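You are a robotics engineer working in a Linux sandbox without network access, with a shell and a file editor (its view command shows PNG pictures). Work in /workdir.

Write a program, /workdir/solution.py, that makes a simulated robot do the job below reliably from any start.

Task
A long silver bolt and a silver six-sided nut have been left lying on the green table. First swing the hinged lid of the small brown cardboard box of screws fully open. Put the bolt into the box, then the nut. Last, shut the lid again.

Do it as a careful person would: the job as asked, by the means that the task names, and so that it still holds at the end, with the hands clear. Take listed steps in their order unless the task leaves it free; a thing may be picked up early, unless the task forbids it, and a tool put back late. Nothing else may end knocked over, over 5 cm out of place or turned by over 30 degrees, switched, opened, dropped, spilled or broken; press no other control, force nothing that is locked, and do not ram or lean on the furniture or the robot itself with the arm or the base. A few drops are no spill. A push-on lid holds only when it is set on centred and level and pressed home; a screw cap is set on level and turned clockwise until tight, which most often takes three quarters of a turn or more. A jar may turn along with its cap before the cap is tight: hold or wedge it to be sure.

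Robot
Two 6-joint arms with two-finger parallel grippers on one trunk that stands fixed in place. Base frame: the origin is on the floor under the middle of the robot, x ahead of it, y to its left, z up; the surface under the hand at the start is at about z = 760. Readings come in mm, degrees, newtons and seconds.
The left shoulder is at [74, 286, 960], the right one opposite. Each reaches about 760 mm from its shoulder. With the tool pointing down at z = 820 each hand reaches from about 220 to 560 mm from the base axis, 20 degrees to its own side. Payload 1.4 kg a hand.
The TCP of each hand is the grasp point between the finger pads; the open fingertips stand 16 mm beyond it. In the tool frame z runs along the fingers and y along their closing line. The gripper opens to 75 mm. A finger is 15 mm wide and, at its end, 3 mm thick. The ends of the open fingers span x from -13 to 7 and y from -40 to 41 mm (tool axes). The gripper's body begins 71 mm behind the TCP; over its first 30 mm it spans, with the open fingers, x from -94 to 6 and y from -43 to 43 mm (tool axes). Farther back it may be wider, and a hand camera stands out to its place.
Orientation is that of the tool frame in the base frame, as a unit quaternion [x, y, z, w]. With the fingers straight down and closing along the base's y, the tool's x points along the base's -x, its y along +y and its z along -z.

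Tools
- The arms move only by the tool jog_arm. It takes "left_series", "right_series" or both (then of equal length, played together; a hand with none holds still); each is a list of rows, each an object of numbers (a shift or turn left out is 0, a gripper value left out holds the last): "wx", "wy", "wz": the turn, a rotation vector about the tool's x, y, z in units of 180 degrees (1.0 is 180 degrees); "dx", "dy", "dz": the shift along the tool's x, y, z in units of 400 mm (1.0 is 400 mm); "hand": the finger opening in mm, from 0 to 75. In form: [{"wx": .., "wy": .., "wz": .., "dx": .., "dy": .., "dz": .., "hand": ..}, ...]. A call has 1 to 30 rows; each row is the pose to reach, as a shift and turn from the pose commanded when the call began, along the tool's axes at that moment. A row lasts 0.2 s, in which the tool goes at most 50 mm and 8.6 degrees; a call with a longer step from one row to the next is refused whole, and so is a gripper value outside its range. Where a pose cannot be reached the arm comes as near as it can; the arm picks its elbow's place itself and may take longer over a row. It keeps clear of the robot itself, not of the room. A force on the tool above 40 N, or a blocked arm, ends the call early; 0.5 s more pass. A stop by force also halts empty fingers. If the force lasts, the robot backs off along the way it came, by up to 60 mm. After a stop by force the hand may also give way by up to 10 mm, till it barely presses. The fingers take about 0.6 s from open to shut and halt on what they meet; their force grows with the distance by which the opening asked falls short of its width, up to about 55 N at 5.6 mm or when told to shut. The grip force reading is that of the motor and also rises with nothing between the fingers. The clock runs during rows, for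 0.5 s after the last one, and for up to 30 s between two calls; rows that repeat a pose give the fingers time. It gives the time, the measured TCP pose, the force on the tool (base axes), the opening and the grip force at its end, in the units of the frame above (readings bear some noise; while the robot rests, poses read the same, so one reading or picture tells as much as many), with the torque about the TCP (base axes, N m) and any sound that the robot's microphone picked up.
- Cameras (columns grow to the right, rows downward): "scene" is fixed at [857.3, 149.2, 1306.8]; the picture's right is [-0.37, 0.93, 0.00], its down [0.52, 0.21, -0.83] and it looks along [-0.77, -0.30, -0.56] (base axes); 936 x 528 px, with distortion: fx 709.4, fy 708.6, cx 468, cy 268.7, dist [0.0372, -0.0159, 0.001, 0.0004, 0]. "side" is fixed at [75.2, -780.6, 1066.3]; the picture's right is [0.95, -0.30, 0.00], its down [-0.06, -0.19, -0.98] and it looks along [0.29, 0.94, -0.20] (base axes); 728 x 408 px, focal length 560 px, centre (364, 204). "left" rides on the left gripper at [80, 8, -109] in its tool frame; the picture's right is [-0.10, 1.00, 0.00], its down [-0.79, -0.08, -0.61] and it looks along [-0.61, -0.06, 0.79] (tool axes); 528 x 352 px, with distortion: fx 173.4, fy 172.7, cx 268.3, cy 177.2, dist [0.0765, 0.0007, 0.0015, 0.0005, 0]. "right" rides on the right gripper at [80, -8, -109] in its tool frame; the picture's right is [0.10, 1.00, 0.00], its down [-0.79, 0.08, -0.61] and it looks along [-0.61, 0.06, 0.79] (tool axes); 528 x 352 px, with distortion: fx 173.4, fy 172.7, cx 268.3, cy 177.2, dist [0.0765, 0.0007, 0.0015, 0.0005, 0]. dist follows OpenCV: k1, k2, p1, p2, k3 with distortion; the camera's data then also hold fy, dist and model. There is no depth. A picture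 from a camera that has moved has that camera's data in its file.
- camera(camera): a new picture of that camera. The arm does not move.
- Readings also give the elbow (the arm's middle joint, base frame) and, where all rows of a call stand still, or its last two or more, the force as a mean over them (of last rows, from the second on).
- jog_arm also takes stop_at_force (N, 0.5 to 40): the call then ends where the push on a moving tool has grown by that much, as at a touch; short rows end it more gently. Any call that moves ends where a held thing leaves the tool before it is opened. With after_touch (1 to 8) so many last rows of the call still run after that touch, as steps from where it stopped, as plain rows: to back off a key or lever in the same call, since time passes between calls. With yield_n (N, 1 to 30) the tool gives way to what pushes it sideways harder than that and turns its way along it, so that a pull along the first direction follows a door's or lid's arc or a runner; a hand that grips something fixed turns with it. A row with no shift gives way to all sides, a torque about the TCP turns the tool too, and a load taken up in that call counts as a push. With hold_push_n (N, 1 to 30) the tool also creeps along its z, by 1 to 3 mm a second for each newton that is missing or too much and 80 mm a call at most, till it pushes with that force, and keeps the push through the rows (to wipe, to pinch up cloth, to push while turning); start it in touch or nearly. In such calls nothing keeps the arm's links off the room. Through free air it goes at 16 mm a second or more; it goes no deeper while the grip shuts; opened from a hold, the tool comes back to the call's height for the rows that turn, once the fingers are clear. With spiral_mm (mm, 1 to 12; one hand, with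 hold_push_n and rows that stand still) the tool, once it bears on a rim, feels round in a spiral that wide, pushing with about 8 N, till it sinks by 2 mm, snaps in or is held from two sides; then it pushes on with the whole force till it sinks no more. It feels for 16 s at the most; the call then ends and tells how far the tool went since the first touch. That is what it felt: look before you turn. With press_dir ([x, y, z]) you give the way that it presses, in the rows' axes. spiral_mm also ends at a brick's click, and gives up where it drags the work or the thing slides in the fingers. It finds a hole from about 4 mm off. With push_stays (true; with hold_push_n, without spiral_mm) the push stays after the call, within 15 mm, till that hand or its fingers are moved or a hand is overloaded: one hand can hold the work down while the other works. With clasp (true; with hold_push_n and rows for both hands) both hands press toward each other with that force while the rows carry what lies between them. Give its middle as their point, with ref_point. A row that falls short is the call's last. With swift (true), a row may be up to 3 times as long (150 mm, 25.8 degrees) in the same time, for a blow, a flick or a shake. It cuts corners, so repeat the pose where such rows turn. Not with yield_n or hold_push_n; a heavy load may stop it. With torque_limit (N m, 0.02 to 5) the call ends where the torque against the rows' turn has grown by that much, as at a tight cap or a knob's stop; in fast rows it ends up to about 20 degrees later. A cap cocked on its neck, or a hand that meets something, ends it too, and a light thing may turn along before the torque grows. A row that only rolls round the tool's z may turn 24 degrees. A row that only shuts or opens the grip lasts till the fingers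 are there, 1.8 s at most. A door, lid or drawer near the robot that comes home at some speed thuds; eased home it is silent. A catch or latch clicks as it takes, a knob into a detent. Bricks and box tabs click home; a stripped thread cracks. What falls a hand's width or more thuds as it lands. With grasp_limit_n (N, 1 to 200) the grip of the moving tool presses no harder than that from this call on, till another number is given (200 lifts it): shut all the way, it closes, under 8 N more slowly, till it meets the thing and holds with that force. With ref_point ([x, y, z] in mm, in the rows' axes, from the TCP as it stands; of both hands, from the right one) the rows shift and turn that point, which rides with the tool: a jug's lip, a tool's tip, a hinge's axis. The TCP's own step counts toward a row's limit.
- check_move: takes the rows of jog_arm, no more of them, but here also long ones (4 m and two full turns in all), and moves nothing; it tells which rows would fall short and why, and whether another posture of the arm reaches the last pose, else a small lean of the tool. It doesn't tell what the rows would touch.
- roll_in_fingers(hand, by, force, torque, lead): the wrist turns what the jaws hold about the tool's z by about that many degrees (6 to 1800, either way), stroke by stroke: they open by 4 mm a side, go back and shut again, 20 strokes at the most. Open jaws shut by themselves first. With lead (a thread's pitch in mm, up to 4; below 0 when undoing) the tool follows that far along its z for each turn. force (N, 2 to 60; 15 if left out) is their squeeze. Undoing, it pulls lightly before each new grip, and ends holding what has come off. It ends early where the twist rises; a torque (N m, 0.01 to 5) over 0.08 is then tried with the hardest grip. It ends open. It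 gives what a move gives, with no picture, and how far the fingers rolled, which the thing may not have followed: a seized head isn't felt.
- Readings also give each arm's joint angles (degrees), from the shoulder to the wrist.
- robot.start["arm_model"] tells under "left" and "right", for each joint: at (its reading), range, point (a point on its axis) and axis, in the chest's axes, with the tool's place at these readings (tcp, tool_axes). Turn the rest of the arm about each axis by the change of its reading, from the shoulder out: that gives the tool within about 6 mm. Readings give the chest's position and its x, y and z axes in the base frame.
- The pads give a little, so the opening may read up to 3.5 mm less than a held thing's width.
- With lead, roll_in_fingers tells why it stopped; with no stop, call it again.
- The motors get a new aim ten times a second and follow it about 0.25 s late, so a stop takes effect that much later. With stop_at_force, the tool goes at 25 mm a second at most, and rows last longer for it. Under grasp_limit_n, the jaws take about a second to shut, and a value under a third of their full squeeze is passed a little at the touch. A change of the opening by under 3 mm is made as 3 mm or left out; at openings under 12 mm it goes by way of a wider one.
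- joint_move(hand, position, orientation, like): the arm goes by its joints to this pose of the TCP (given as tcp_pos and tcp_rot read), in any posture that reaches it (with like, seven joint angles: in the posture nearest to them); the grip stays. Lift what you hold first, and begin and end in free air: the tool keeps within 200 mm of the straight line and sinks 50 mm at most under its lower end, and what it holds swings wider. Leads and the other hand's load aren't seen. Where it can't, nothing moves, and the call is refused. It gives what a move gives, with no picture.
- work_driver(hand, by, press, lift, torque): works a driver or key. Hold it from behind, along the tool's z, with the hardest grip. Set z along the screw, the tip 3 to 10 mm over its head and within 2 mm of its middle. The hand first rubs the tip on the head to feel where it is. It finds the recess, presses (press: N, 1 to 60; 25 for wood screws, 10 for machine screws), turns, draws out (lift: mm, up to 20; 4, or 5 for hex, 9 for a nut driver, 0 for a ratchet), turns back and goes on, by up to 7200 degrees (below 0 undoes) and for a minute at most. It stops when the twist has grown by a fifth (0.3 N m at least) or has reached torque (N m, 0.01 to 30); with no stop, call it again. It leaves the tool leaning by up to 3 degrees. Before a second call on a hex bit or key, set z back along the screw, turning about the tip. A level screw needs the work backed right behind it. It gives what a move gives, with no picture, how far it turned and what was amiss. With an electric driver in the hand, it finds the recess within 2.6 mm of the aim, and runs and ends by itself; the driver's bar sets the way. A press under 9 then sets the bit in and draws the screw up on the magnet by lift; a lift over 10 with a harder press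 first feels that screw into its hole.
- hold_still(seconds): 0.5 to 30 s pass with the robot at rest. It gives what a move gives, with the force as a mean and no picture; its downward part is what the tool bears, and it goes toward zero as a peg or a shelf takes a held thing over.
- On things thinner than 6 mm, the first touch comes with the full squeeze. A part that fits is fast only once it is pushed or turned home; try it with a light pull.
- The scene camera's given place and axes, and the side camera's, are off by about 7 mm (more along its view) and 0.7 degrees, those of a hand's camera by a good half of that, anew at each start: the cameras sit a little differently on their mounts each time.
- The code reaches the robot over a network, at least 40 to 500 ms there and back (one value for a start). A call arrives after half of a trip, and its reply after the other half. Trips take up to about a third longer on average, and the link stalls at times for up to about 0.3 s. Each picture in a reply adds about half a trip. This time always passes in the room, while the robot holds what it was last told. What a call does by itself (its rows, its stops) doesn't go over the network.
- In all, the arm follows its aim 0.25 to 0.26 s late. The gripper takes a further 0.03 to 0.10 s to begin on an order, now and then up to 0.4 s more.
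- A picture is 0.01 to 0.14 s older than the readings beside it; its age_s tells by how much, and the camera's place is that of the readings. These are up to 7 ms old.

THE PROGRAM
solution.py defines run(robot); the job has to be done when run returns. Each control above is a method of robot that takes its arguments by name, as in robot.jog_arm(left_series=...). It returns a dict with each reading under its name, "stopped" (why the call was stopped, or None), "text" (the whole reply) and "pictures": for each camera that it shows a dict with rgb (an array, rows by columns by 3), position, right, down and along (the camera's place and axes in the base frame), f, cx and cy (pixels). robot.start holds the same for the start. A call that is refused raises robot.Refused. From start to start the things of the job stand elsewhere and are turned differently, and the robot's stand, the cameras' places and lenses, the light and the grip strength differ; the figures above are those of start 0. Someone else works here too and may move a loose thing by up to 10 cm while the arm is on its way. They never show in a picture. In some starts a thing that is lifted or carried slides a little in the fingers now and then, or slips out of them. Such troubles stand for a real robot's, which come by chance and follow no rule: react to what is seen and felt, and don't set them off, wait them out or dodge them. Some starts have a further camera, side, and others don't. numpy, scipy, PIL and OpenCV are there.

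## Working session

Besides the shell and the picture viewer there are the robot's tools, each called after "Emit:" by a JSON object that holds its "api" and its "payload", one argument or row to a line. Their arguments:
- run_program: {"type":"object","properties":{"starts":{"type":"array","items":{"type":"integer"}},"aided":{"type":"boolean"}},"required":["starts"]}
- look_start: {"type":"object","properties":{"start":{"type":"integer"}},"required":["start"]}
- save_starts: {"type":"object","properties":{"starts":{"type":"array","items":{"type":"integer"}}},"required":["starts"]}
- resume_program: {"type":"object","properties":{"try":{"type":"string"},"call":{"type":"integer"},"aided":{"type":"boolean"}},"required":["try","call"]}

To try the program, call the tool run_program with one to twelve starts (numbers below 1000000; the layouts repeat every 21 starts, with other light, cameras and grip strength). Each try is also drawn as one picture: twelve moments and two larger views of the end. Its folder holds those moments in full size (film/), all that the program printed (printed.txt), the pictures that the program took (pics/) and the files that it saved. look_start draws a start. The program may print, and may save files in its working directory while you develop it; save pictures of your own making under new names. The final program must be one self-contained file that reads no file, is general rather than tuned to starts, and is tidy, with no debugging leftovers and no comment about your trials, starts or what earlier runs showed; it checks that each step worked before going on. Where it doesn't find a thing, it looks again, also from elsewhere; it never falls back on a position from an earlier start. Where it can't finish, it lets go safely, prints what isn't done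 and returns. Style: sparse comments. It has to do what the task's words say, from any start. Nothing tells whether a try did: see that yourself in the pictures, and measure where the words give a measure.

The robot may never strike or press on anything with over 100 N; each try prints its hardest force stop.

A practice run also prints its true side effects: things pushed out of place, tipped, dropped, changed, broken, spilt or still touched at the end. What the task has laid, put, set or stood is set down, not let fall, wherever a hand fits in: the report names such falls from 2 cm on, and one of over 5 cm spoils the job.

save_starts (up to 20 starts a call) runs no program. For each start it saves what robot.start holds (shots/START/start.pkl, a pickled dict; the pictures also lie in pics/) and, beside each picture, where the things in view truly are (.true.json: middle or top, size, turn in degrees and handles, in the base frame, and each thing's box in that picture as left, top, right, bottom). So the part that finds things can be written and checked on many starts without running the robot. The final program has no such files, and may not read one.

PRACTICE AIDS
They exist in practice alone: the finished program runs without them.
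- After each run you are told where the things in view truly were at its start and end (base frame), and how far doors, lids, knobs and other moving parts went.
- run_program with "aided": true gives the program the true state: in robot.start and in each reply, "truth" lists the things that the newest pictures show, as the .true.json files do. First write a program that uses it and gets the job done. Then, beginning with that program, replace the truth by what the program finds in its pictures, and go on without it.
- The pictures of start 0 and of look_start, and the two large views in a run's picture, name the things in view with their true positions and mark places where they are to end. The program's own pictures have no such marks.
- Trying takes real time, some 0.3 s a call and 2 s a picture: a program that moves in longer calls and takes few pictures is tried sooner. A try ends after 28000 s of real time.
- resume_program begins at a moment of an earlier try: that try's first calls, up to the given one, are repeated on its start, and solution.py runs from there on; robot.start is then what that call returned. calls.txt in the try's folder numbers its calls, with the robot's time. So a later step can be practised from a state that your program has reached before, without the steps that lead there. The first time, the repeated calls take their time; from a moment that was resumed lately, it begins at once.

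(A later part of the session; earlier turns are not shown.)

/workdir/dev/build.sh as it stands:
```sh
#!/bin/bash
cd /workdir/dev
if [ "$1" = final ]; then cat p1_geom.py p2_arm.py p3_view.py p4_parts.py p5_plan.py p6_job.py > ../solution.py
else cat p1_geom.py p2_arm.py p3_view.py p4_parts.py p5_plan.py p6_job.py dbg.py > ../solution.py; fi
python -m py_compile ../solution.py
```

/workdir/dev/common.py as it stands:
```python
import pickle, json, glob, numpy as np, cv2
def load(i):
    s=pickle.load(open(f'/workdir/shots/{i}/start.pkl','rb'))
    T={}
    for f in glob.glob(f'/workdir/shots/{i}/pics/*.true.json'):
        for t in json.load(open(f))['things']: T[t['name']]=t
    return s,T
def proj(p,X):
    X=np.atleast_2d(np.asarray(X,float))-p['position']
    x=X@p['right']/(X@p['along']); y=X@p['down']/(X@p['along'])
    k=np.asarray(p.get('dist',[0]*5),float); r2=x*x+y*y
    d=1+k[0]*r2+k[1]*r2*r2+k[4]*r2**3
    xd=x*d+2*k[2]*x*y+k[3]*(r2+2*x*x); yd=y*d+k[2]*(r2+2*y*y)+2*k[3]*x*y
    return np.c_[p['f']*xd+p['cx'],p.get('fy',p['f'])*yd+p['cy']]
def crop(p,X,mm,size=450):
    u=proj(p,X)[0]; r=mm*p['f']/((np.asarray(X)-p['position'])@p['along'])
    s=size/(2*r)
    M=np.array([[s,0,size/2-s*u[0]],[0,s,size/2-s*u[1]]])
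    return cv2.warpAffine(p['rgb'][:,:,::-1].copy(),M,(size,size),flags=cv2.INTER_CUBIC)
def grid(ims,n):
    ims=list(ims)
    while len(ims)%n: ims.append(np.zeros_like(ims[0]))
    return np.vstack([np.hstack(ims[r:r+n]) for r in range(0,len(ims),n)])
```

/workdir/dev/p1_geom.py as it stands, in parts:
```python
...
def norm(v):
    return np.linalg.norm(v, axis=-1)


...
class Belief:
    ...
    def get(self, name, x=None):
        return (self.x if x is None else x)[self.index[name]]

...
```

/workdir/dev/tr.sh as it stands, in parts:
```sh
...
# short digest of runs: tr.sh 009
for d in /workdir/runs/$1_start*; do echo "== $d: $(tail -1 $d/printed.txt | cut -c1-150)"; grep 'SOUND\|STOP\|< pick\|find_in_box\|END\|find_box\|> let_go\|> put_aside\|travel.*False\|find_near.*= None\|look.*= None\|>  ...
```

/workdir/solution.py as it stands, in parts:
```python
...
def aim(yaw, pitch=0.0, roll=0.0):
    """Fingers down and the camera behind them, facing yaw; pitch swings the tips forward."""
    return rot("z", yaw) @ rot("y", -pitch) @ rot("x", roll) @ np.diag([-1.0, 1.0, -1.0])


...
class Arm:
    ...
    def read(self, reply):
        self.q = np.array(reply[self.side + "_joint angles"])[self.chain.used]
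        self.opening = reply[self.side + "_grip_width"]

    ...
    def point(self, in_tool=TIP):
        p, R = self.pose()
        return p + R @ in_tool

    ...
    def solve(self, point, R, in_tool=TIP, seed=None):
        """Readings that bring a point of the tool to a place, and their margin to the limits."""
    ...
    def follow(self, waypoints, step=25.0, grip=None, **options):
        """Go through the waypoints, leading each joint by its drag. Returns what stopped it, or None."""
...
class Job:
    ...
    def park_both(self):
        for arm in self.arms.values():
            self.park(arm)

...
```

Emit:
{"api": "run_program", "payload": {
  "starts": [6,12,31,34,36,38,39,26],
  "aided": true
}}

```text
start 6: the program ran to its end; ended at 881 s after 552 calls; force stops 0; side effects: none; picture: runs/012_start6/film.png
truly, at the start (base frame, mm): screw box lid middle [429.0, 0.0, 811.0], turned to -0.0 degrees (shut 0.0, open 115.0); spare bolt middle [511.0, 43.0, 769.0], turned -77.0 degrees; spare nut middle [467.0, -284.0, 764.0], turned -41.0 degrees; gauge zero key middle [569.0, -200.0, 921.0], slid to -0.0 (shut 0.0, open 2.0); box of screws middle [430.0, 0.0, 785.0], turned -90.0 degrees; orange gauge lifter middle [588.0, -175.0, 828.0], slid to -0.0 (shut 0.0, open 20.0); small steel-top scale tare button middle [564.0, -80.0, 779.0], slid to -0.0 (shut 0.0, open 2.0); thickness gauge middle [625.0, -200.0, 855.0], turned -90.0 degrees; small steel-top scale middle [650.0, -25.0, 769.0], turned -90.0 degrees
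truly, at the end (base frame, mm): screw box lid middle [432.0, -1.0, 811.0], turned to -0.0 degrees (shut 0.0, open 115.0); spare bolt middle [526.0, 118.0, 769.0], turned -87.0 degrees; spare nut middle [467.0, -284.0, 764.0], turned -41.0 degrees; gauge zero key middle [569.0, -200.0, 921.0], slid to -0.0 (shut 0.0, open 2.0); orange gauge lifter middle [588.0, -175.0, 828.0], slid to -0.0 (shut 0.0, open 20.0); lot card middle [585.0, 460.0, 760.0], turned -97.0 degrees; thickness gauge middle [625.0, -200.0, 855.0], turned -90.0 degrees; box of screws middle [433.0, -1.0, 785.0], turned -89.0 degrees; blue tester clamp middle [664.0, -411.0, 816.0], turned to 61.9 degrees (shut 0.0, open 62.0); small steel-top scale tare button middle [564.0, -80.0, 779.0], slid to -0.0 (shut 0.0, open 2.0); insulating tape strip middle [552.0, 565.0, 763.0], turned -90.0 degrees; tester power switch middle [687.0, -328.0, 801.0], turned to 22.0 degrees (shut -22.0, open 22.0); tape liner plate middle [563.0, 588.0, 761.0], turned -90.0 degrees; insulating tape strip middle [552.0, 611.0, 763.0], turned -90.0 degrees; cell tray middle [705.0, 225.0, 766.0], turned -90.0 degrees
truly, parts that move: screw box lid turns from 0 (shut) to 115 (open) degrees: -0 at the start, -0 to 114.8 on the way, -0 at the end; gauge zero key slides from 0 (shut) to 2 (open) mm: -0 at the start, -0 to -0 on the way, -0 at the end; orange gauge lifter slides from 0 (shut) to 20 (open) mm: -0 at the start, -0 to -0 on the way, -0 at the end; small steel-top scale tare button slides from 0 (shut) to 2 (open) mm: -0 at the start, -0 to -0 on the way, -0 at the end; blue tester clamp turns from 0 (shut) to 62 (open) degrees: 61.9 at the start, 61.9 to 61.9 on the way, 61.9 at the end; tester power switch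 turns from -22 (shut) to 22 (open) degrees: 22 at the start, 22 to 22 on the way, 22 at the end; cell tabs turns from 0 (shut) to 20 (open) degrees: -0 at the start, -0 to -0 on the way, -0 at the end; cell tabs turns from 0 (shut) to 20 (open) degrees: -0 at the start, -0 to -0 on the way, -0 at the end
Not done: put in the bolt, put in the nut, shut the lid (the bolt could not be brought into the box).

start 12: the program ran to its end; ended at 245 s after 129 calls; force stops 0; side effects: none; picture: runs/012_start12/film.png
truly, at the start (base frame, mm): screw box lid middle [379.0, -50.0, 811.0], turned to -0.0 degrees (shut 0.0, open 115.0); spare bolt middle [443.0, 107.0, 769.0], turned -153.0 degrees; spare nut middle [452.0, -131.0, 764.0], turned 129.0 degrees; gauge zero key middle [519.0, -250.0, 921.0], slid to -0.0 (shut 0.0, open 2.0); box of screws middle [380.0, -50.0, 785.0], turned -90.0 degrees; orange gauge lifter middle [538.0, -225.0, 828.0], slid to -0.0 (shut 0.0, open 20.0); small steel-top scale tare button middle [514.0, -130.0, 779.0], slid to -0.0 (shut 0.0, open 2.0); thickness gauge middle [575.0, -250.0, 855.0], turned -90.0 degrees; small steel-top scale middle [600.0, -75.0, 769.0], turned -90.0 degrees; blue tester clamp middle [614.0, -461.0, 816.0], turned to 61.9 degrees (shut 0.0, open 62.0)
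truly, at the end (base frame, mm): screw box lid middle [432.0, -50.0, 844.0], turned to 114.5 degrees (shut 0.0, open 115.0); spare bolt middle [380.0, -37.0, 770.0], turned -90.0 degrees; spare nut middle [452.0, -131.0, 764.0], turned 129.0 degrees; gauge zero key middle [519.0, -250.0, 921.0], slid to -0.0 (shut 0.0, open 2.0); orange gauge lifter middle [538.0, -225.0, 828.0], slid to -0.0 (shut 0.0, open 20.0); M5 socket screw middle [356.0, -84.0, 765.0], turned -17.0 degrees; M5 socket screw middle [388.0, -85.0, 765.0], turned -14.0 degrees; lot card middle [535.0, 410.0, 760.0], turned -97.0 degrees; M5 socket screw middle [372.0, -84.0, 765.0], turned 167.0 degrees; thickness gauge middle [575.0, -250.0, 855.0], turned -90.0 degrees; M5 socket screw middle [404.0, -83.0, 765.0], turned 166.0 degrees; box of screws middle [380.0, -50.0, 785.0], turned -90.0 degrees; small steel-top scale tare button middle [514.0, -130.0, 779.0], slid to -0.0 (shut 0.0, open 2.0); insulating tape strip middle [502.0, 515.0, 763.0], turned -90.0 degrees; M5 socket screw middle [392.0, -53.0, 765.0], turned 12.0 degrees; tape liner plate middle [513.0, 538.0, 761.0], turned -90.0 degrees
truly, parts that move: screw box lid turns from 0 (shut) to 115 (open) degrees: -0 at the start, -0 to 114.5 on the way, 114.5 at the end; gauge zero key slides from 0 (shut) to 2 (open) mm: -0 at the start, -0 to -0 on the way, -0 at the end; orange gauge lifter slides from 0 (shut) to 20 (open) mm: -0 at the start, -0 to -0 on the way, -0 at the end; small steel-top scale tare button slides from 0 (shut) to 2 (open) mm: -0 at the start, -0 to -0 on the way, -0 at the end; blue tester clamp turns from 0 (shut) to 62 (open) degrees: 61.9 at the start, 61.9 to 61.9 on the way, 61.9 at the end
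Not done: put in the nut, shut the lid (the nut could not be brought into the box).

start 31: the program ran to its end; ended at 197 s after 112 calls; force stops 0; side effects: none; picture: runs/012_start31/film.png
truly, at the start (base frame, mm): screw box lid middle [429.0, 0.0, 811.0], turned to -0.0 degrees (shut 0.0, open 115.0); spare bolt middle [340.0, 130.0, 769.0], turned 171.0 degrees; spare nut middle [385.0, -242.0, 764.0], turned 25.0 degrees; gauge zero key middle [569.0, -200.0, 921.0], slid to -0.0 (shut 0.0, open 2.0); box of screws middle [430.0, 0.0, 785.0], turned -90.0 degrees; orange gauge lifter middle [588.0, -175.0, 828.0], slid to -0.0 (shut 0.0, open 20.0); small steel-top scale tare button middle [564.0, -80.0, 779.0], slid to -0.0 (shut 0.0, open 2.0); thickness gauge middle [625.0, -200.0, 855.0], turned -90.0 degrees; small steel-top scale middle [650.0, -25.0, 769.0], turned -90.0 degrees
truly, at the end (base frame, mm): screw box lid middle [429.0, 0.0, 811.0], turned to -0.0 degrees (shut 0.0, open 115.0); gauge zero key middle [569.0, -200.0, 921.0], slid to -0.0 (shut 0.0, open 2.0); orange gauge lifter middle [588.0, -175.0, 828.0], slid to -0.0 (shut 0.0, open 20.0); lot card middle [585.0, 460.0, 760.0], turned -97.0 degrees; thickness gauge middle [625.0, -200.0, 855.0], turned -90.0 degrees; box of screws middle [430.0, 0.0, 785.0], turned -90.0 degrees; small steel-top scale tare button middle [564.0, -80.0, 779.0], slid to -0.0 (shut 0.0, open 2.0); blue tester clamp middle [664.0, -411.0, 816.0], turned to 61.9 degrees (shut 0.0, open 62.0); insulating tape strip middle [552.0, 565.0, 763.0], turned -90.0 degrees; tape liner plate middle [563.0, 588.0, 761.0], turned -90.0 degrees; insulating tape strip middle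 [552.0, 611.0, 763.0], turned -90.0 degrees
truly, parts that move: screw box lid turns from 0 (shut) to 115 (open) degrees: -0 at the start, -0 to 113.5 on the way, -0 at the end; gauge zero key slides from 0 (shut) to 2 (open) mm: -0 at the start, -0 to -0 on the way, -0 at the end; orange gauge lifter slides from 0 (shut) to 20 (open) mm: -0 at the start, -0 to -0 on the way, -0 at the end; small steel-top scale tare button slides from 0 (shut) to 2 (open) mm: -0 at the start, -0 to -0 on the way, -0 at the end; blue tester clamp turns from 0 (shut) to 62 (open) degrees: 61.9 at the start, 61.9 to 61.9 on the way, 61.9 at the end
Done: the bolt and the nut are in the box, and its lid is shut.

start 34: the program ran to its end; ended at 175 s after 104 calls; force stops 0; side effects: none; picture: runs/012_start34/film.png
truly, at the start (base frame, mm): screw box lid middle [429.0, 50.0, 811.0], turned to -0.0 degrees (shut 0.0, open 115.0); spare bolt middle [401.0, 211.0, 769.0], turned 156.0 degrees; spare nut middle [491.0, -133.0, 764.0], turned 2.0 degrees; box of screws middle [430.0, 50.0, 785.0], turned -90.0 degrees; gauge zero key middle [569.0, -150.0, 921.0], slid to -0.0 (shut 0.0, open 2.0); orange gauge lifter middle [588.0, -125.0, 828.0], slid to -0.0 (shut 0.0, open 20.0); small steel-top scale tare button middle [564.0, -30.0, 779.0], slid to -0.0 (shut 0.0, open 2.0); thickness gauge middle [625.0, -150.0, 855.0], turned -90.0 degrees; small steel-top scale middle [650.0, 25.0, 769.0], turned -90.0 degrees
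truly, at the end (base frame, mm): screw box lid middle [429.0, 50.0, 811.0], turned to -0.0 degrees (shut 0.0, open 115.0); gauge zero key middle [569.0, -150.0, 921.0], slid to -0.0 (shut 0.0, open 2.0); box of screws middle [430.0, 50.0, 785.0], turned -90.0 degrees; orange gauge lifter middle [588.0, -125.0, 828.0], slid to -0.0 (shut 0.0, open 20.0); blue tester clamp middle [664.0, -361.0, 816.0], turned to 61.9 degrees (shut 0.0, open 62.0); thickness gauge middle [625.0, -150.0, 855.0], turned -90.0 degrees; lot card middle [585.0, 510.0, 760.0], turned -97.0 degrees; tester power switch middle [687.0, -278.0, 801.0], turned to 22.0 degrees (shut -22.0, open 22.0); small steel-top scale tare button middle [564.0, -30.0, 779.0], slid to -0.0 (shut 0.0, open 2.0); insulating tape strip middle [552.0, 615.0, 763.0], turned -90.0 degrees; battery cell middle [277.0, -727.0, 862.0], turned -88.0 degrees; cell tray middle [705.0, 275.0, 766.0], turned -90.0 degrees
truly, parts that move: screw box lid turns from 0 (shut) to 115 (open) degrees: -0 at the start, -0 to 114.4 on the way, -0 at the end; gauge zero key slides from 0 (shut) to 2 (open) mm: -0 at the start, -0 to -0 on the way, -0 at the end; orange gauge lifter slides from 0 (shut) to 20 (open) mm: -0 at the start, -0 to -0 on the way, -0 at the end; small steel-top scale tare button slides from 0 (shut) to 2 (open) mm: -0 at the start, -0 to -0 on the way, -0 at the end; blue tester clamp turns from 0 (shut) to 62 (open) degrees: 61.9 at the start, 61.9 to 61.9 on the way, 61.9 at the end; tester power switch turns from -22 (shut) to 22 (open) degrees: 22 at the start, 22 to 22 on the way, 22 at the end
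Done: the bolt and the nut are in the box, and its lid is shut.

start 36: the program ran to its end; ended at 199 s after 114 calls; force stops 0; side effects: none; picture: runs/012_start36/film.png
truly, at the start (base frame, mm): screw box lid middle [429.0, -50.0, 811.0], turned to -0.0 degrees (shut 0.0, open 115.0); spare bolt middle [330.0, 71.0, 769.0], turned -143.0 degrees; spare nut middle [381.0, -232.0, 764.0], turned -47.0 degrees; box of screws middle [430.0, -50.0, 785.0], turned -90.0 degrees; gauge zero key middle [569.0, -250.0, 921.0], slid to -0.0 (shut 0.0, open 2.0); orange gauge lifter middle [588.0, -225.0, 828.0], slid to -0.0 (shut 0.0, open 20.0); small steel-top scale tare button middle [564.0, -130.0, 779.0], slid to -0.0 (shut 0.0, open 2.0); thickness gauge middle [625.0, -250.0, 855.0], turned -90.0 degrees
truly, at the end (base frame, mm): screw box lid middle [429.0, -50.0, 811.0], turned to -0.0 degrees (shut 0.0, open 115.0); gauge zero key middle [569.0, -250.0, 921.0], slid to -0.0 (shut 0.0, open 2.0); orange gauge lifter middle [588.0, -225.0, 828.0], slid to -0.0 (shut 0.0, open 20.0); box of screws middle [430.0, -50.0, 785.0], turned -90.0 degrees; lot card middle [585.0, 410.0, 760.0], turned -97.0 degrees; thickness gauge middle [625.0, -250.0, 855.0], turned -90.0 degrees; small steel-top scale tare button middle [564.0, -130.0, 779.0], slid to -0.0 (shut 0.0, open 2.0); insulating tape strip middle [552.0, 515.0, 763.0], turned -90.0 degrees; tape liner plate middle [563.0, 538.0, 761.0], turned -90.0 degrees; insulating tape strip middle [552.0, 561.0, 763.0], turned -90.0 degrees; blue tester clamp middle [664.0, -461.0, 816.0], turned to 61.9 degrees (shut 0.0, open 62.0)
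truly, parts that move: screw box lid turns from 0 (shut) to 115 (open) degrees: -0 at the start, -0 to 116.2 on the way, -0 at the end; gauge zero key slides from 0 (shut) to 2 (open) mm: -0 at the start, -0 to -0 on the way, -0 at the end; orange gauge lifter slides from 0 (shut) to 20 (open) mm: -0 at the start, -0 to -0 on the way, -0 at the end; small steel-top scale tare button slides from 0 (shut) to 2 (open) mm: -0 at the start, -0 to -0 on the way, -0 at the end; blue tester clamp turns from 0 (shut) to 62 (open) degrees: 61.9 at the start, 61.9 to 61.9 on the way, 61.9 at the end; tester power switch turns from -22 (shut) to 22 (open) degrees: 22 at the start, 22 to 22 on the way, 22 at the end
Done: the bolt and the nut are in the box, and its lid is shut.

start 38: the program ran to its end; ended at 218 s after 121 calls; force stops 0; side effects: none; picture: runs/012_start38/film.png
truly, at the start (base frame, mm): screw box lid middle [429.0, -50.0, 811.0], turned to -0.0 degrees (shut 0.0, open 115.0); spare bolt middle [366.0, 47.0, 769.0], turned -3.0 degrees; box of screws top [430.0, -50.0, 761.0], turned -90.0 degrees; spare nut middle [390.0, -339.0, 764.0], turned 9.0 degrees; box of screws middle [430.0, -50.0, 785.0], turned -90.0 degrees; gauge zero key middle [569.0, -250.0, 921.0], slid to -0.0 (shut 0.0, open 2.0); orange gauge lifter middle [588.0, -225.0, 828.0], slid to -0.0 (shut 0.0, open 20.0); small steel-top scale tare button middle [564.0, -130.0, 779.0], slid to -0.0 (shut 0.0, open 2.0); thickness gauge middle [625.0, -250.0, 855.0], turned -90.0 degrees; small steel-top scale middle [650.0, -75.0, 769.0], turned -90.0 degrees
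truly, at the end (base frame, mm): screw box lid middle [429.0, -50.0, 811.0], turned to -0.0 degrees (shut 0.0, open 115.0); box of screws top [430.0, -50.0, 761.0], turned -90.0 degrees; gauge zero key middle [569.0, -250.0, 921.0], slid to -0.0 (shut 0.0, open 2.0); orange gauge lifter middle [588.0, -225.0, 828.0], slid to -0.0 (shut 0.0, open 20.0); box of screws middle [430.0, -50.0, 785.0], turned -90.0 degrees; lot card middle [585.0, 410.0, 760.0], turned -97.0 degrees; thickness gauge middle [625.0, -250.0, 855.0], turned -90.0 degrees; small steel-top scale tare button middle [564.0, -130.0, 779.0], slid to -0.0 (shut 0.0, open 2.0); insulating tape strip middle [552.0, 515.0, 763.0], turned -90.0 degrees; tape liner plate middle [563.0, 538.0, 761.0], turned -90.0 degrees; insulating tape strip middle [552.0, 561.0, 763.0], turned -90.0 degrees; blue tester clamp middle [664.0, -461.0, 816.0], turned to 61.9 degrees (shut 0.0, open 62.0)
truly, parts that move: screw box lid turns from 0 (shut) to 115 (open) degrees: -0 at the start, -0 to 113.8 on the way, -0 at the end; gauge zero key slides from 0 (shut) to 2 (open) mm: -0 at the start, -0 to -0 on the way, -0 at the end; orange gauge lifter slides from 0 (shut) to 20 (open) mm: -0 at the start, -0 to -0 on the way, -0 at the end; small steel-top scale tare button slides from 0 (shut) to 2 (open) mm: -0 at the start, -0 to -0 on the way, -0 at the end; blue tester clamp turns from 0 (shut) to 62 (open) degrees: 61.9 at the start, 61.9 to 61.9 on the way, 61.9 at the end; tester power switch turns from -22 (shut) to 22 (open) degrees: 22 at the start, 22 to 22 on the way, 22 at the end
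Done: the bolt and the nut are in the box, and its lid is shut.

start 39: the program ran to its end; ended at 167 s after 112 calls; force stops 0; side effects: none; picture: runs/012_start39/film.png
truly, at the start (base frame, mm): screw box lid middle [429.0, 0.0, 811.0], turned to -0.0 degrees (shut 0.0, open 115.0); spare bolt middle [314.0, 111.0, 769.0], turned 122.0 degrees; spare nut middle [434.0, -83.0, 764.0], turned -67.0 degrees; gauge zero key middle [569.0, -200.0, 921.0], slid to -0.0 (shut 0.0, open 2.0); box of screws middle [430.0, 0.0, 785.0], turned -90.0 degrees; orange gauge lifter middle [588.0, -175.0, 828.0], slid to -0.0 (shut 0.0, open 20.0); small steel-top scale tare button middle [564.0, -80.0, 779.0], slid to -0.0 (shut 0.0, open 2.0); thickness gauge middle [625.0, -200.0, 855.0], turned -90.0 degrees; small steel-top scale middle [650.0, -25.0, 769.0], turned -90.0 degrees
truly, at the end (base frame, mm): screw box lid middle [429.0, 0.0, 811.0], turned to -0.0 degrees (shut 0.0, open 115.0); gauge zero key middle [569.0, -200.0, 921.0], slid to -0.0 (shut 0.0, open 2.0); orange gauge lifter middle [588.0, -175.0, 828.0], slid to -0.0 (shut 0.0, open 20.0); lot card middle [585.0, 460.0, 760.0], turned -97.0 degrees; thickness gauge middle [625.0, -200.0, 855.0], turned -90.0 degrees; box of screws middle [430.0, 0.0, 785.0], turned -90.0 degrees; blue tester clamp middle [664.0, -411.0, 816.0], turned to 61.9 degrees (shut 0.0, open 62.0); small steel-top scale tare button middle [564.0, -80.0, 779.0], slid to -0.0 (shut 0.0, open 2.0); insulating tape strip middle [552.0, 565.0, 763.0], turned -90.0 degrees; tape liner plate middle [563.0, 588.0, 761.0], turned -90.0 degrees; insulating tape strip middle [552.0, 611.0, 763.0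], turned -90.0 degrees; cell tray middle [705.0, 225.0, 766.0], turned -90.0 degrees
truly, parts that move: screw box lid turns from 0 (shut) to 115 (open) degrees: -0 at the start, -0 to 115.4 on the way, -0 at the end; gauge zero key slides from 0 (shut) to 2 (open) mm: -0 at the start, -0 to -0 on the way, -0 at the end; orange gauge lifter slides from 0 (shut) to 20 (open) mm: -0 at the start, -0 to -0 on the way, -0 at the end; small steel-top scale tare button slides from 0 (shut) to 2 (open) mm: -0 at the start, -0 to -0 on the way, -0 at the end; blue tester clamp turns from 0 (shut) to 62 (open) degrees: 61.9 at the start, 61.9 to 61.9 on the way, 61.9 at the end
Done: the bolt and the nut are in the box, and its lid is shut.

start 26: the program ran to its end; ended at 207 s after 116 calls; force stops 0; side effects: none; picture: runs/012_start26/film.png
truly, at the start (base frame, mm): screw box lid middle [429.0, 50.0, 811.0], turned to -0.0 degrees (shut 0.0, open 115.0); spare bolt middle [405.0, 154.0, 769.0], turned -53.0 degrees; box of screws top [430.0, 50.0, 761.0], turned -90.0 degrees; spare nut middle [330.0, -108.0, 764.0], turned -55.0 degrees; box of screws middle [430.0, 50.0, 785.0], turned -90.0 degrees; gauge zero key middle [569.0, -150.0, 921.0], slid to -0.0 (shut 0.0, open 2.0); orange gauge lifter middle [588.0, -125.0, 828.0], slid to -0.0 (shut 0.0, open 20.0); small steel-top scale tare button middle [564.0, -30.0, 779.0], slid to -0.0 (shut 0.0, open 2.0); thickness gauge middle [625.0, -150.0, 855.0], turned -90.0 degrees; small steel-top scale middle [650.0, 25.0, 769.0], turned -90.0 degrees
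truly, at the end (base frame, mm): screw box lid middle [429.0, 50.0, 811.0], turned to -0.0 degrees (shut 0.0, open 115.0); box of screws top [430.0, 50.0, 761.0], turned -90.0 degrees; gauge zero key middle [569.0, -150.0, 921.0], slid to -0.0 (shut 0.0, open 2.0); box of screws middle [430.0, 50.0, 785.0], turned -90.0 degrees; orange gauge lifter middle [588.0, -125.0, 828.0], slid to -0.0 (shut 0.0, open 20.0); blue tester clamp middle [664.0, -361.0, 816.0], turned to 61.9 degrees (shut 0.0, open 62.0); thickness gauge middle [625.0, -150.0, 855.0], turned -90.0 degrees; lot card middle [585.0, 510.0, 760.0], turned -97.0 degrees; small steel-top scale tare button middle [564.0, -30.0, 779.0], slid to -0.0 (shut 0.0, open 2.0); insulating tape strip middle [552.0, 615.0, 763.0], turned -90.0 degrees
truly, parts that move: screw box lid turns from 0 (shut) to 115 (open) degrees: -0 at the start, -0 to 114.5 on the way, -0 at the end; gauge zero key slides from 0 (shut) to 2 (open) mm: -0 at the start, -0 to -0 on the way, -0 at the end; orange gauge lifter slides from 0 (shut) to 20 (open) mm: -0 at the start, -0 to -0 on the way, -0 at the end; small steel-top scale tare button slides from 0 (shut) to 2 (open) mm: -0 at the start, -0 to -0 on the way, -0 at the end; blue tester clamp turns from 0 (shut) to 62 (open) degrees: 61.9 at the start, 61.9 to 61.9 on the way, 61.9 at the end
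Done: the bolt and the nut are in the box, and its lid is shut.
```

```bash
cd /workdir; for s in 12 31 34 36 38 39 26; do echo "$s: $(grep -h 'SOUND\|STOP\|find_in_box\|trim' runs/012_start$s/trace.txt | sed 's/  */ /g; s/- find_in_box [a-z]* = //; s/^[ 0-9.]*//' | cut -c1-110 | tr '\n' '|')"; done; F() { grep -v ' - go \|set_grip\|survey\|take_stock' $1 | sed 's/  */ /g; s/ true .*\] / T /' | cut -c1-150 | awk -F'#' -v lo=$2 -v hi=$3 '{split($2,a," "); if (a[1]>=lo && a[1]<=hi) print}'; }; F runs/012_start12/trace.txt 62 90; echo; F runs/012_start6/trace.txt 5 60
```

```text
12: #32 {} score [0.6299999952316284, 0.5400000214576721] |#60 {'bolt': 17.0} score [0.7900000214576721, 0.5299999713897705] |
31: #30 trim [-0.2, -0.83, 1.22, -0.53, -0.15, -0.1]|#31 {} score [0.6399999856948853, 0.5899999737739563] |#32 trim [0.39, 0.32, 1.21, -1.68, -0.17, 0.27]|#58 trim [0.07, 0.77, -1.78, 1.14, 0.06, -0.37]|#59 {'bolt': 15.0} score [0.8199999928474426, 0.550000011920929] |#82 trim [0.22, -0.2, -0.85, 0.49, -0.08, -0.1]|#90 trim [0.09, 1.06, -1.29, 1.4, -0.29, 0.17]|#91 {'bolt': 8.0} score [0.8500000238418579, 0.6200000047683716] |#108 trim [-0.59, 0.23, 0.46, -0.25, -0.88, -0.09]|
34: #31 {} score [0.47999998927116394, 0.4300000071525574] |#60 {'bolt': 5.0} score [0.7599999904632568, 0.5299999713897705] |#86 {'bolt': 9.0, 'nut': -32.0} score [0.8100000023841858, 0.8500000238418579] |#98 SOUND ['heard: thud']|
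36: #31 {} score [0.6000000238418579, 0.5400000214576721] |#50 trim [0.02, -0.7, 0.97, -0.63, 0.16, 0.04]|#61 trim [-0.07, -0.04, -1.09, -0.09, -0.11, 0.12]|#62 {'bolt': 17.0} score [0.800000011920929, 0.5699999928474426] |#95 {'bolt': 22.0} score [0.8999999761581421, 0.5699999928474426] |#101 trim [-0.11, -0.28, 0.73, -0.81, -0.05, -0.2]|#108 SOUND ['heard: thud']|#110 trim [-0.08, 0.69, -1.18, 1.69, 0.45, -0.39]|
38: #30 {} score [0.47999998927116394, 0.5099999904632568] |#58 {'bolt': 16.0} score [0.8100000023841858, 0.6000000238418579] |#102 {'bolt': 18.0} score [0.800000011920929, 0.6000000238418579] |#115 SOUND ['heard: thud']|
39: #35 {} score [0.5899999737739563, 0.5400000214576721] |#62 {'bolt': 8.0} score [0.8199999928474426, 0.5600000023841858] |#92 {'bolt': 12.0} score [0.8199999928474426, 0.6200000047683716] |#106 SOUND ['heard: thud']|
26: #1 trim [-0.06, 0.87, 0.01, -0.27, -0.33, -0.05]|#7 trim [-0.23, 0.17, -0.14, -1.27, 0.59, -1.2]|#31 trim [-0.38, -0.57, 0.82, -0.47, 0.29, 0.26]|#32 {} score [0.44999998807907104, 0.4300000071525574] |#33 trim [-0.24, -0.99, 0.9, -0.17, -0.14, 0.47]|#38 trim [-0.58, -0.96, -0.16, 0.33, -0.19, 0.04]|#41 trim [-0.52, 0.9, -0.57, -0.2, -0.0, 0.46]|#57 trim [-0.55, -0.27, -1.5, 0.43, -0.0, 0.13]|#67 {'bolt': 9.0} score [0.7900000214576721, 0.550000011920929] |#68 trim [-0.58, 0.3, -0.49, 1.26, 0.41, -0.17]|#96 trim [-0.78, 0.13, -0.2, -0.25, 0.83, -0.18]|#97 {'bolt': 9.0} score [0.800000011920929, 0.7099999785423279] |#98 trim [-0.68, 0.87, -0.01, -0.41, -0.03, -0.24]|#103 trim [-0.68, -0.5, -0.27, -0.56, 0.87, -0.09]|#110 SOUND ['heard: thud']|#112 trim [-1.63, 0.71, -0.09, -0.38, -1.12, -0.71]|
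101.8 #65 - look scene side right left = [scene,side,right,left] box [382.6 -46.5 0.2] lid 113.4 T 114.5 (2.8s)
101.8 #65 - grasp_for_box nut = Move(5.2 right yaw -76 pitch 0 roll 8 end [ 454.6 -124.8 761.1]) 
101.8 #65 > pick nut .
101.8 #65 - grasp_for_box nut = Move(5.2 right yaw -76 pitch 0 roll 8 end [ 454.6 -124.8 761.1]) 
113.6 #66 - travel right [16.8 31.7 98.4 44.7 90. 92. ] 34.00 = True 
113.6 #68 - look right scene = [right,scene] box [382.6 -46.6 0.2] lid 113.4 T 114.5 
113.6 #68 - find_near right nut[ 454.6 -124.8] yaw 14 = None 
113.6 #68 < pick = None 
120.0 #69 - travel right [ -8. -21.2 127. 47.8 81.1 -16.6] 75.00 = True 
120.0 #73 - look scene side right left = [scene,side,right,left] box [382.9 -46.4 0.3] lid 113.4 T 114.5 (2.5s)
120.0 #73 - grasp_for_box nut = Move(5.1 right yaw -76 pitch 0 roll 8 end [ 454.9 -124.6 761.1]) 
120.0 #73 > pick nut .
120.0 #73 - grasp_for_box nut = Move(5.1 right yaw -76 pitch 0 roll 8 end [ 454.9 -124.6 761.1]) 
131.3 #74 - travel right [16.9 31.6 98.5 44.7 90.1 92.5] 34.00 = True 
131.3 #76 - look right scene = [right,scene] box [382.9 -46.4 0.3] lid 113.4 T 114.5 
131.3 #76 - find_near right nut[ 454.9 -124.6] yaw 14 = None 
131.3 #76 < pick = None 
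137.3 #77 - travel right [ -8. -21.2 127.1 47.7 81.2 -16.6] 75.00 = True 
137.3 #81 - look scene side right left = [scene,side,right,left] box [383.2 -46.3 0.3] lid 113.4 T 114.5 (2.5s)
137.3 #81 - grasp_for_box nut = Move(5.1 right yaw -76 pitch 0 roll 8 end [ 455.2 -124.4 761.1]) 
137.3 #81 > pick nut .
137.3 #81 - grasp_for_box nut = Move(5.1 right yaw -76 pitch 0 roll 8 end [ 455.2 -124.4 761.1]) 
148.8 #82 - travel right [16.9 31.7 98.5 44.7 90.2 92.4] 34.00 = True 
148.8 #84 - look right scene = [right,scene] box [383.1 -46.3 0.3] lid 113.3 T 114.5 
148.8 #84 - find_near right nut[ 455.2 -124.4] yaw 14 = None 
148.8 #84 < pick = None 
155.2 #85 - travel right [ -8. -21.2 127.2 47.7 81.2 -16.6] 75.00 = True 
155.2 #89 - look scene side right left = [scene,side,right,left] box [383.3 -46.3 0.4] lid 113.3 T 114.5 (2.5s)
155.2 #89 - grasp_for_box nut = Move(5.1 right yaw -76 pitch 0 roll 8 end [ 455.4 -124.3 761.1]) 
155.2 #89 > pick nut .
155.2 #89 - grasp_for_box nut = Move(5.1 right yaw -76 pitch 0 roll 8 end [ 455.4 -124.3 761.1]) 
166.9 #90 - travel right [16.9 31.7 98.5 44.7 90.2 92.6] 34.00 = True 

 5.8 #6 - look scene side right left = [scene,side,right,left] box [416.2 1.1 0.1] lid 0.7 T -0.0 (2.7s)
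 5.8 #6 - grasp_for_box bolt = None 
 5.8 #6 - grasp_for_shift bolt = Move(6.4 right yaw 100 pitch 15 roll -8 end [496.7 44.8 761.7]) 
 5.8 #6 > pick bolt .
 5.8 #6 - grasp_for_shift bolt = Move(6.4 right yaw 100 pitch 15 roll -8 end [496.7 44.8 761.7]) 
 15.4 #7 trim [0.1, 0.28, -2.09, 1.42, -0.06, -0.21]
 15.4 #7 - travel right [ 38.6 62.5 39.5 59.8 81.1 -58.6] 28.00 = True 
 15.4 #9 - look right scene = [right,scene] box [416.1 1. 0.2] lid 0.2 T -0.0 
 15.4 #9 - find_near right bolt[496.5 46.3] yaw 100 = bolt[491.8 57. ] yaw 103 
 15.4 #9 - grasp_for_shift bolt = Move(12.1 right yaw 103 pitch 15 roll -8 end [492.1 55.5 761.7]) 
 16.8 #10 trim [-0.12, 0.17, 2.13, -1.43, -0.16, -0.24]
 16.8 #10 - travel right [ 39.7 64. 36.5 61.9 80.4 -60.3] 28.00 = True 
 16.8 #12 - look right scene = [right,scene] box [416.2 1. 0.2] lid 0.1 T -0.0 
 16.8 #12 - find_near right bolt[491.8 57. ] yaw 103 = bolt[492.9 60.6] yaw 103 
 21.8 #17 - find_near right bolt[492.9 60.6] yaw 103 = None 
 26.2 #22 - find_near right bolt[492.9 60.6] yaw 103 = None 
 30.4 #25 > let_go 
 32.7 #27 < let_go = None 
 32.7 #27 < pick = None 
 38.3 #28 - travel right [ -7.8 -22.5 127. 43.2 81.3 -15.2] 75.00 = True 
 38.3 #32 - look scene side right left = [scene,side,right,left] box [415.9 0.5 0.1] lid 0.8 T -0.0 (2.8s)
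 38.3 #32 - grasp_for_box bolt = None 
 38.3 #32 - grasp_for_shift bolt = Move(13.3 left yaw -80 pitch 15 roll 23 end [513.2 108.9 763. ]) 
 38.3 #32 > pick bolt .
 38.3 #32 - grasp_for_shift bolt = Move(13.3 left yaw -80 pitch 15 roll 23 end [513.2 108.9 763. ]) 
 46.0 #33 - travel left [ 28.6 31.4 99.7 17.1 92.2 -44.5] 28.00 = True 
 46.0 #35 - look left scene = [left,scene] box [412.7 3.3 0.2] lid 0.3 T -0.0 
 46.0 #35 - find_near left bolt[513.7 107.5] yaw 100 cut = None 
 46.0 #35 < pick = None 
 50.0 #36 - travel left [ -7.6 -21.8 126.6 42.1 79.1 -11.3] 75.00 = True 
 50.0 #40 - look scene side right left = [scene,side,right,left] box [411.9 3.9 0.1] lid 0.8 T -0.0 (2.6s)
 50.0 #40 - grasp_for_box bolt = None 
 50.0 #40 - grasp_for_shift bolt = Move(10.8 left yaw -80 pitch 15 roll 23 end [509.4 112.3 763. ]) 
 50.0 #40 > pick bolt .
 50.0 #40 - grasp_for_shift bolt = Move(10.8 left yaw -80 pitch 15 roll 23 end [509.4 112.3 763. ]) 
 58.6 #41 - travel left [ 29.7 31.1 100.9 16.2 92.8 -43.6] 28.00 = True 
 58.6 #43 - look left scene = [left,scene] box [411.5 4.2 0.2] lid 0.4 T -0.0 
 58.6 #43 - find_near left bolt[509.9 110.9] yaw 100 cut = None 
 58.6 #43 < pick = None 
 63.5 #44 - travel left [ -7.4 -21.6 126.5 42. 79.1 -11.1] 75.00 = True 
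 63.5 #48 - look scene side right left = [scene,side,right,left] box [411.1 4.7 0.2] lid 0.8 T -0.0 (2.6s)
 63.5 #48 - grasp_for_box nut = Move(2.3 right yaw 80 pitch 15 roll 0 end [ 448.1 -279.4 761. ]) 
 63.5 #48 > lift_lid 
 63.5 #48 - plan_opening . . 0.83 = Move(-0.0 left yaw -90 pitch 0 roll 55 end [475. 4.9 869.8]) 
 72.7 #49 - travel left [ 63.9 33.5 115.7 -4.4 135.7 -35.5] 75.00 = True 
 72.7 #51 - look left scene = [left,scene] box [411.1 6.4 0. ] lid 0.4 T -0.0 
 75.6 #56 - look left scene = [left,scene] box [411.3 6.5 0. ] lid 0.5 T -0.0 
 80.7 #60 - look left scene = [left,scene] box [411.7 6.4 0.1] lid 52.4 T 47.7 
```

```bash
cd /workdir/dev; grep -h END ../runs/012_start*/trace.txt | cut -c1-170; cat > pics.py <<'EOF'
import sys,pickle,cv2,numpy as np
from common import grid
ims=[]
for a in sys.argv[1:]:
    if '_' in a: L=pickle.load(open(f'/workdir/runs/{a}/log.pkl','rb'))[1:]; run=a; continue
    e=[e for e in L if e['tag']==int(a)][0]; im=cv2.resize(e['pic']['rgb'][:,:,::-1],(528,352),interpolation=cv2.INTER_AREA)
    cv2.putText(im,run+' '+a+' '+e['name'],(5,20),0,.6,(0,255,255),1); ims.append(im)
cv2.imwrite('/tmp/a.png',grid(ims,3 if len(ims)>4 else 2))
EOF
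python pics.py 012_start6 8 11 17 22 34 012_start12 67 012_start31 91 012_start36 95 012_start39 92; grep '#1[0-9] \|#2[0-7] ' ../runs/012_start6/trace.txt | grep 'go\|grip' | cut -c1-120
```

```text
243.9 #129 END worst screw 24.0 [('bolt', [380.0, -37.0, 770.0], -90.0, 0), ('nut', [452.0, -131.0, 764.0], 129.0, 0)]
204.5 #116 END worst screw 34.0 [('bolt', [429.0, 55.0, 770.0], -89.0, 60), ('nut', [433.0, 18.0, 769.0], -39.0, 28)]
194.8 #112 END worst screw 31.0 [('bolt', [427.0, 10.0, 770.0], 92.0, 0), ('nut', [429.0, -36.0, 769.0], 30.0, 25)]
173.3 #104 END worst screw 69.0 [('bolt', [430.0, 61.0, 770.0], 94.0, 0), ('nut', [433.0, 20.0, 769.0], 16.0, 156)]
196.9 #114 END worst screw 12.0 [('bolt', [432.0, -35.0, 770.0], -87.0, 60), ('nut', [429.0, -82.0, 770.0], -30.0, 32)]
216.1 #121 END worst screw 17.0 [('bolt', [431.0, -39.0, 770.0], -87.0, 60), ('nut', [430.0, -86.0, 768.0], 30.0, 25)]
166.6 #112 END worst screw 29.0 [('bolt', [433.0, 14.0, 769.0], 98.0, 60), ('nut', [427.0, -18.0, 776.0], 113.0, 63)]
880.5 #552 END worst screw 7.0 [('bolt', [526.0, 118.0, 769.0], -87.0, 0), ('nut', [467.0, -284.0, 764.0], -41.0, 0)]
 21.8 #16   - go [490.   58.5 785.7] . [ 3.  0. 16.] = None err [2.4 0.5 3.8] w 28.6 
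 26.2 #21   - go [492.4  59.  767.7] . [ 3.  0. 16.] = None err [ 1.4 -0.4 -1.8] w 28.6 
 27.2 #23   - go [493.2  59.1 756.7] . [ 3.  0. 16.] = None err [-1.5 -1.9  0.5] w 28.6 
 28.6 #24   - set_grip 0 = None w 0.0 
 30.4 #25   - go [489.2  58.3 791.7] . [ 3.  0. 16.] = None err [ 0.8 -0.6 -0.1] w 0.0 
 30.4 #25   > let_go 
 31.8 #26     - set_grip 10.00 = None w 10.1 
 32.7 #27     - go [489.7  59.1 820. ] . = None err [-0.3  1.  -3.1] w 10.1 
 32.7 #27   < let_go  = None  
```

View /tmp/a.png

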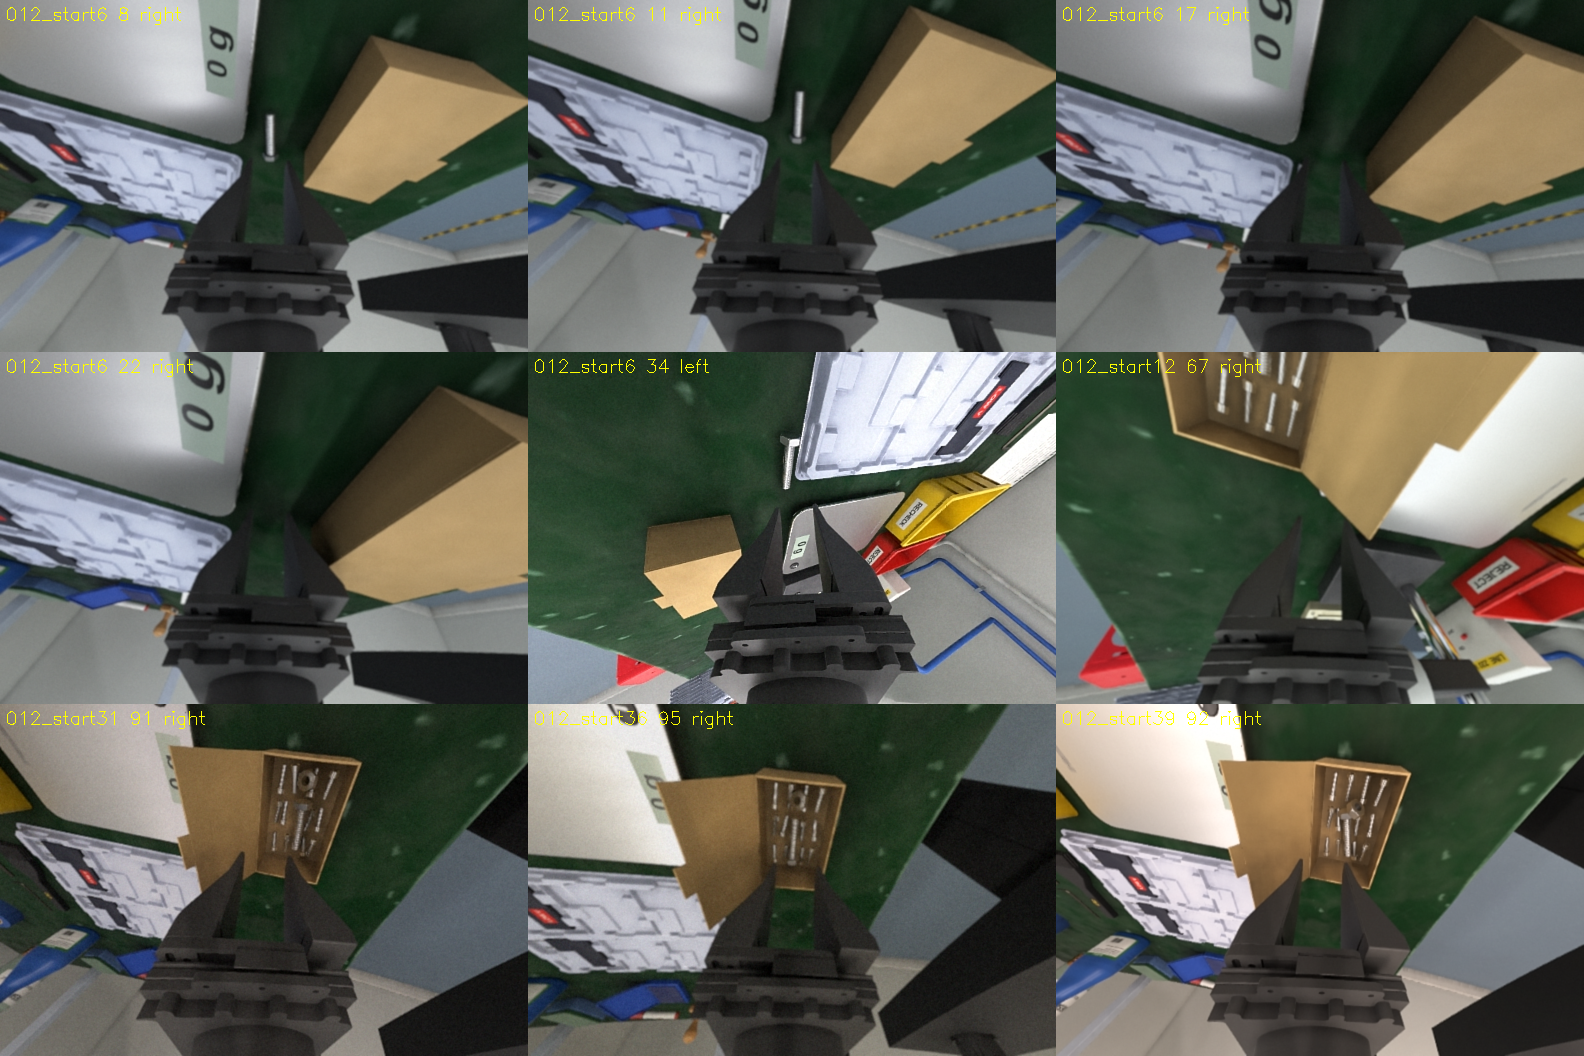

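```bash
cd /workdir/dev; cat > u5.py <<'EOF'
import pickle,glob,numpy as np
np.set_printoptions(precision=2,suppress=True,linewidth=200)
for d in sorted(glob.glob('/workdir/runs/012_*')):
    C=pickle.load(open(d+'/calls.pkl','rb')); rows=[]
    for i,(n,k,r) in enumerate(C[:-2]):
        if n=='jog_arm' and C[i+1][0]=='camera' and C[i+2][0]=='camera':
            s='left' if 'left_series' in k else 'right'
            if s+'_tcp_pos' not in C[i+1][2]: print(C[i+1][2].keys()); raise SystemExit
            p=[np.array(C[i+j][2][s+'_tcp_pos']) for j in range(3)]
            rows.append((np.linalg.norm(p[1]-p[0]),np.linalg.norm(p[2]-p[1]),C[i+1][2]['t']-r['t'],C[i+2][2]['t']-C[i+1][2]['t']))
    rows=np.array(rows); print(d[-8:],len(rows),'med',np.median(rows,0),'max',rows.max(0))
EOF
python u5.py; grep -A12 '> carry_to_box nut' ../runs/012_start39/trace.txt | cut -c1-140
```

```text
dict_keys(['stopped', 'text', 'taken'])
110.1 #81 > carry_to_box nut Move(5.0 right yaw -64 pitch 0 roll 8 end [428.9 -75.6 761.1])
119.5 #83   - travel right [ 41.4  58.   48.2  74.7  89.9 -51. ] 0 = True  
119.5 #85   - look right scene = [right,scene] box [424.8   7.5   0.6] lid 115.5 true [430.0, 0.0, 785.0] 115.4 
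119.5 #85   > set_down nut Move(3.0 right yaw 91 pitch 0 roll 0 end [424.7 -12.6 780. ]) [0.3 0.2 0. ]
120.7 #86     - go [425.  -12.5 835. ] . [ 1.5  0.  16. ] = None err [-0.3  1.8  0.6] w 15.3 
122.6 #87     - go [425.  -12.5 805. ] . [ 1.5  0.  16. ] = None err [-2.3 -1.8 -3.2] w 15.3 
124.0 #88     - go [425.  -12.5 780. ] . [ 1.5  0.  16. ] = None err [1.  0.5 0.9] w 15.3 
125.4 #89     - set_grip 23.30 = None w 23.2 
127.6 #90     - go [425.  -12.5 835. ] . [ 1.5  0.  16. ] = None err [-0.9 -0.9 -2.5] w 23.2 
127.6 #90   < set_down  = True  
127.6 #90 < carry_to_box  = -20.00  
128.8 #91 - travel right [ 45.3  57.6  46.9  69.4  97.5 -47.8] 34.00 = True  
128.8 #92 - look right = [right] box [425.    7.7   0.6] lid 115.7 true [430.0, 0.0, 785.0] 115.4 
```

```bash
cd /workdir/dev; cat > u5.py <<'EOF'
import pickle,glob,numpy as np
from scipy.spatial.transform import Rotation as Ro
np.set_printoptions(precision=2,suppress=True,linewidth=200)
for d in sorted(glob.glob('/workdir/runs/012_*')):
    C=pickle.load(open(d+'/calls.pkl','rb')); L=pickle.load(open(d+'/log.pkl','rb')); st=L[0]; rows=[]
    for e in L[1:]:
        s=e['name']
        if s in('left','right') and e['tag']>1 and C[e['tag']-2][0]=='jog_arm' and s+'_series' in C[e['tag']-2][1]:
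            r=C[e['tag']-2][2]; off=Ro.from_quat(st[s+'_tcp_rot']).inv().apply(np.array(st['pictures'][s]['position'])-st[s+'_tcp_pos'])
            p=np.array(r[s+'_tcp_pos'])+Ro.from_quat(r[s+'_tcp_rot']).apply(off)
            rows.append(np.linalg.norm(p-e['pic']['position']))
    print(d[-8:],len(rows),np.percentile(rows,[50,75,90,100]), sorted(e['pic'].keys())[:3], e['pic'].get('age_s'))
C=pickle.load(open('/workdir/runs/012_start6/calls.pkl','rb'))
print(C[6][2]['text'][:900]); print(len(C[6][1]['right_series']))
EOF
python u5.py
```

```text
_start12 19 [1.95 2.13 2.45 2.81] ['age_s', 'along', 'cx'] 0.093
_start26 19 [1.19 1.34 1.77 1.98] ['age_s', 'along', 'cx'] 0.035
_start31 19 [1.38 1.7  1.91 2.34] ['age_s', 'along', 'cx'] 0.035
_start34 17 [1.37 1.53 1.75 2.23] ['age_s', 'along', 'cx'] 0.051
_start36 18 [1.23 1.3  1.48 1.59] ['age_s', 'along', 'cx'] 0.037
_start38 20 [1.21 1.41 1.59 2.63] ['age_s', 'along', 'cx'] 0.023
_start39 18 [1.36 1.94 2.   2.55] ['age_s', 'along', 'cx'] 0.023
2_start6 79 [1.42 1.57 1.83 2.68] ['age_s', 'along', 'cx'] 0.043
t: 15.4
left_tcp_pos: [321.1, 309.2, 976.5]
left_tcp_rot: [0.068, 0.954, -0.041, 0.288]
left_contact_force: [2.5, -0.4, 1.8]
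left_ft_torque: [-0.04, 0.04, 0.01]
left_grip_width: 74.9
left_grip_force: 0.1
left_joint angles: [-6.7, -23.2, 0.0, 127.2, 43.5, 79.7, -11.7]
left_elbow: [-23.1, 290.0, 1203.0]
right_tcp_pos: [503.9, 38.8, 843.2]
right_tcp_rot: [0.745, -0.645, -0.048, -0.164]
right_contact_force: [-9.0, -6.5, -1.1]
right_ft_torque: [-0.04, -0.04, -0.05]
right_grip_width: 28.6
right_grip_force: 0.1
right_joint angles: [38.5, 62.2, 0.0, 41.6, 58.4, 81.2, -58.3]
right_elbow: [258.1, -141.9, 1083.1]
right joints allow a turn about the tool's z of: [20.0, -50.0]
chest position: [0.0, 0.0, 960.0]
chest axes: [[1.0, 0.0, 0.0], [0.0, 1.0, 0.0], [0.0, 0.0, 1.0]]
24
```

```bash
cd /workdir/dev; cat > x3.py <<'EOF'

def work(self):
    arm = self.arms['right']
    self.park_both()
    for tip, R, step in (((400, -150, 900), aim(60, 0), 35), ((490, 40, 900), aim(100, 15), 35), ((490, 40, 880), aim(100, 15), 10), ((490, 43, 880), aim(100, 15), 10), ((380, -150, 880), aim(0, 0), 35)):
        q, m = arm.solve(np.array(tip, float), R)
        arm.follow([q], step)
        out = [arm.point() - tip]
        for k in range(4):
            arm.read(self.robot.hold_still(seconds=0.5)); out.append(arm.point() - tip)
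        print(step, *out, np.round(arm.command - arm.q - arm.heading * arm.DRAG, 2).tolist())
Job.work = work
EOF
./build.sh; cat x3.py >> ../solution.py
```

```text
(no output)
```

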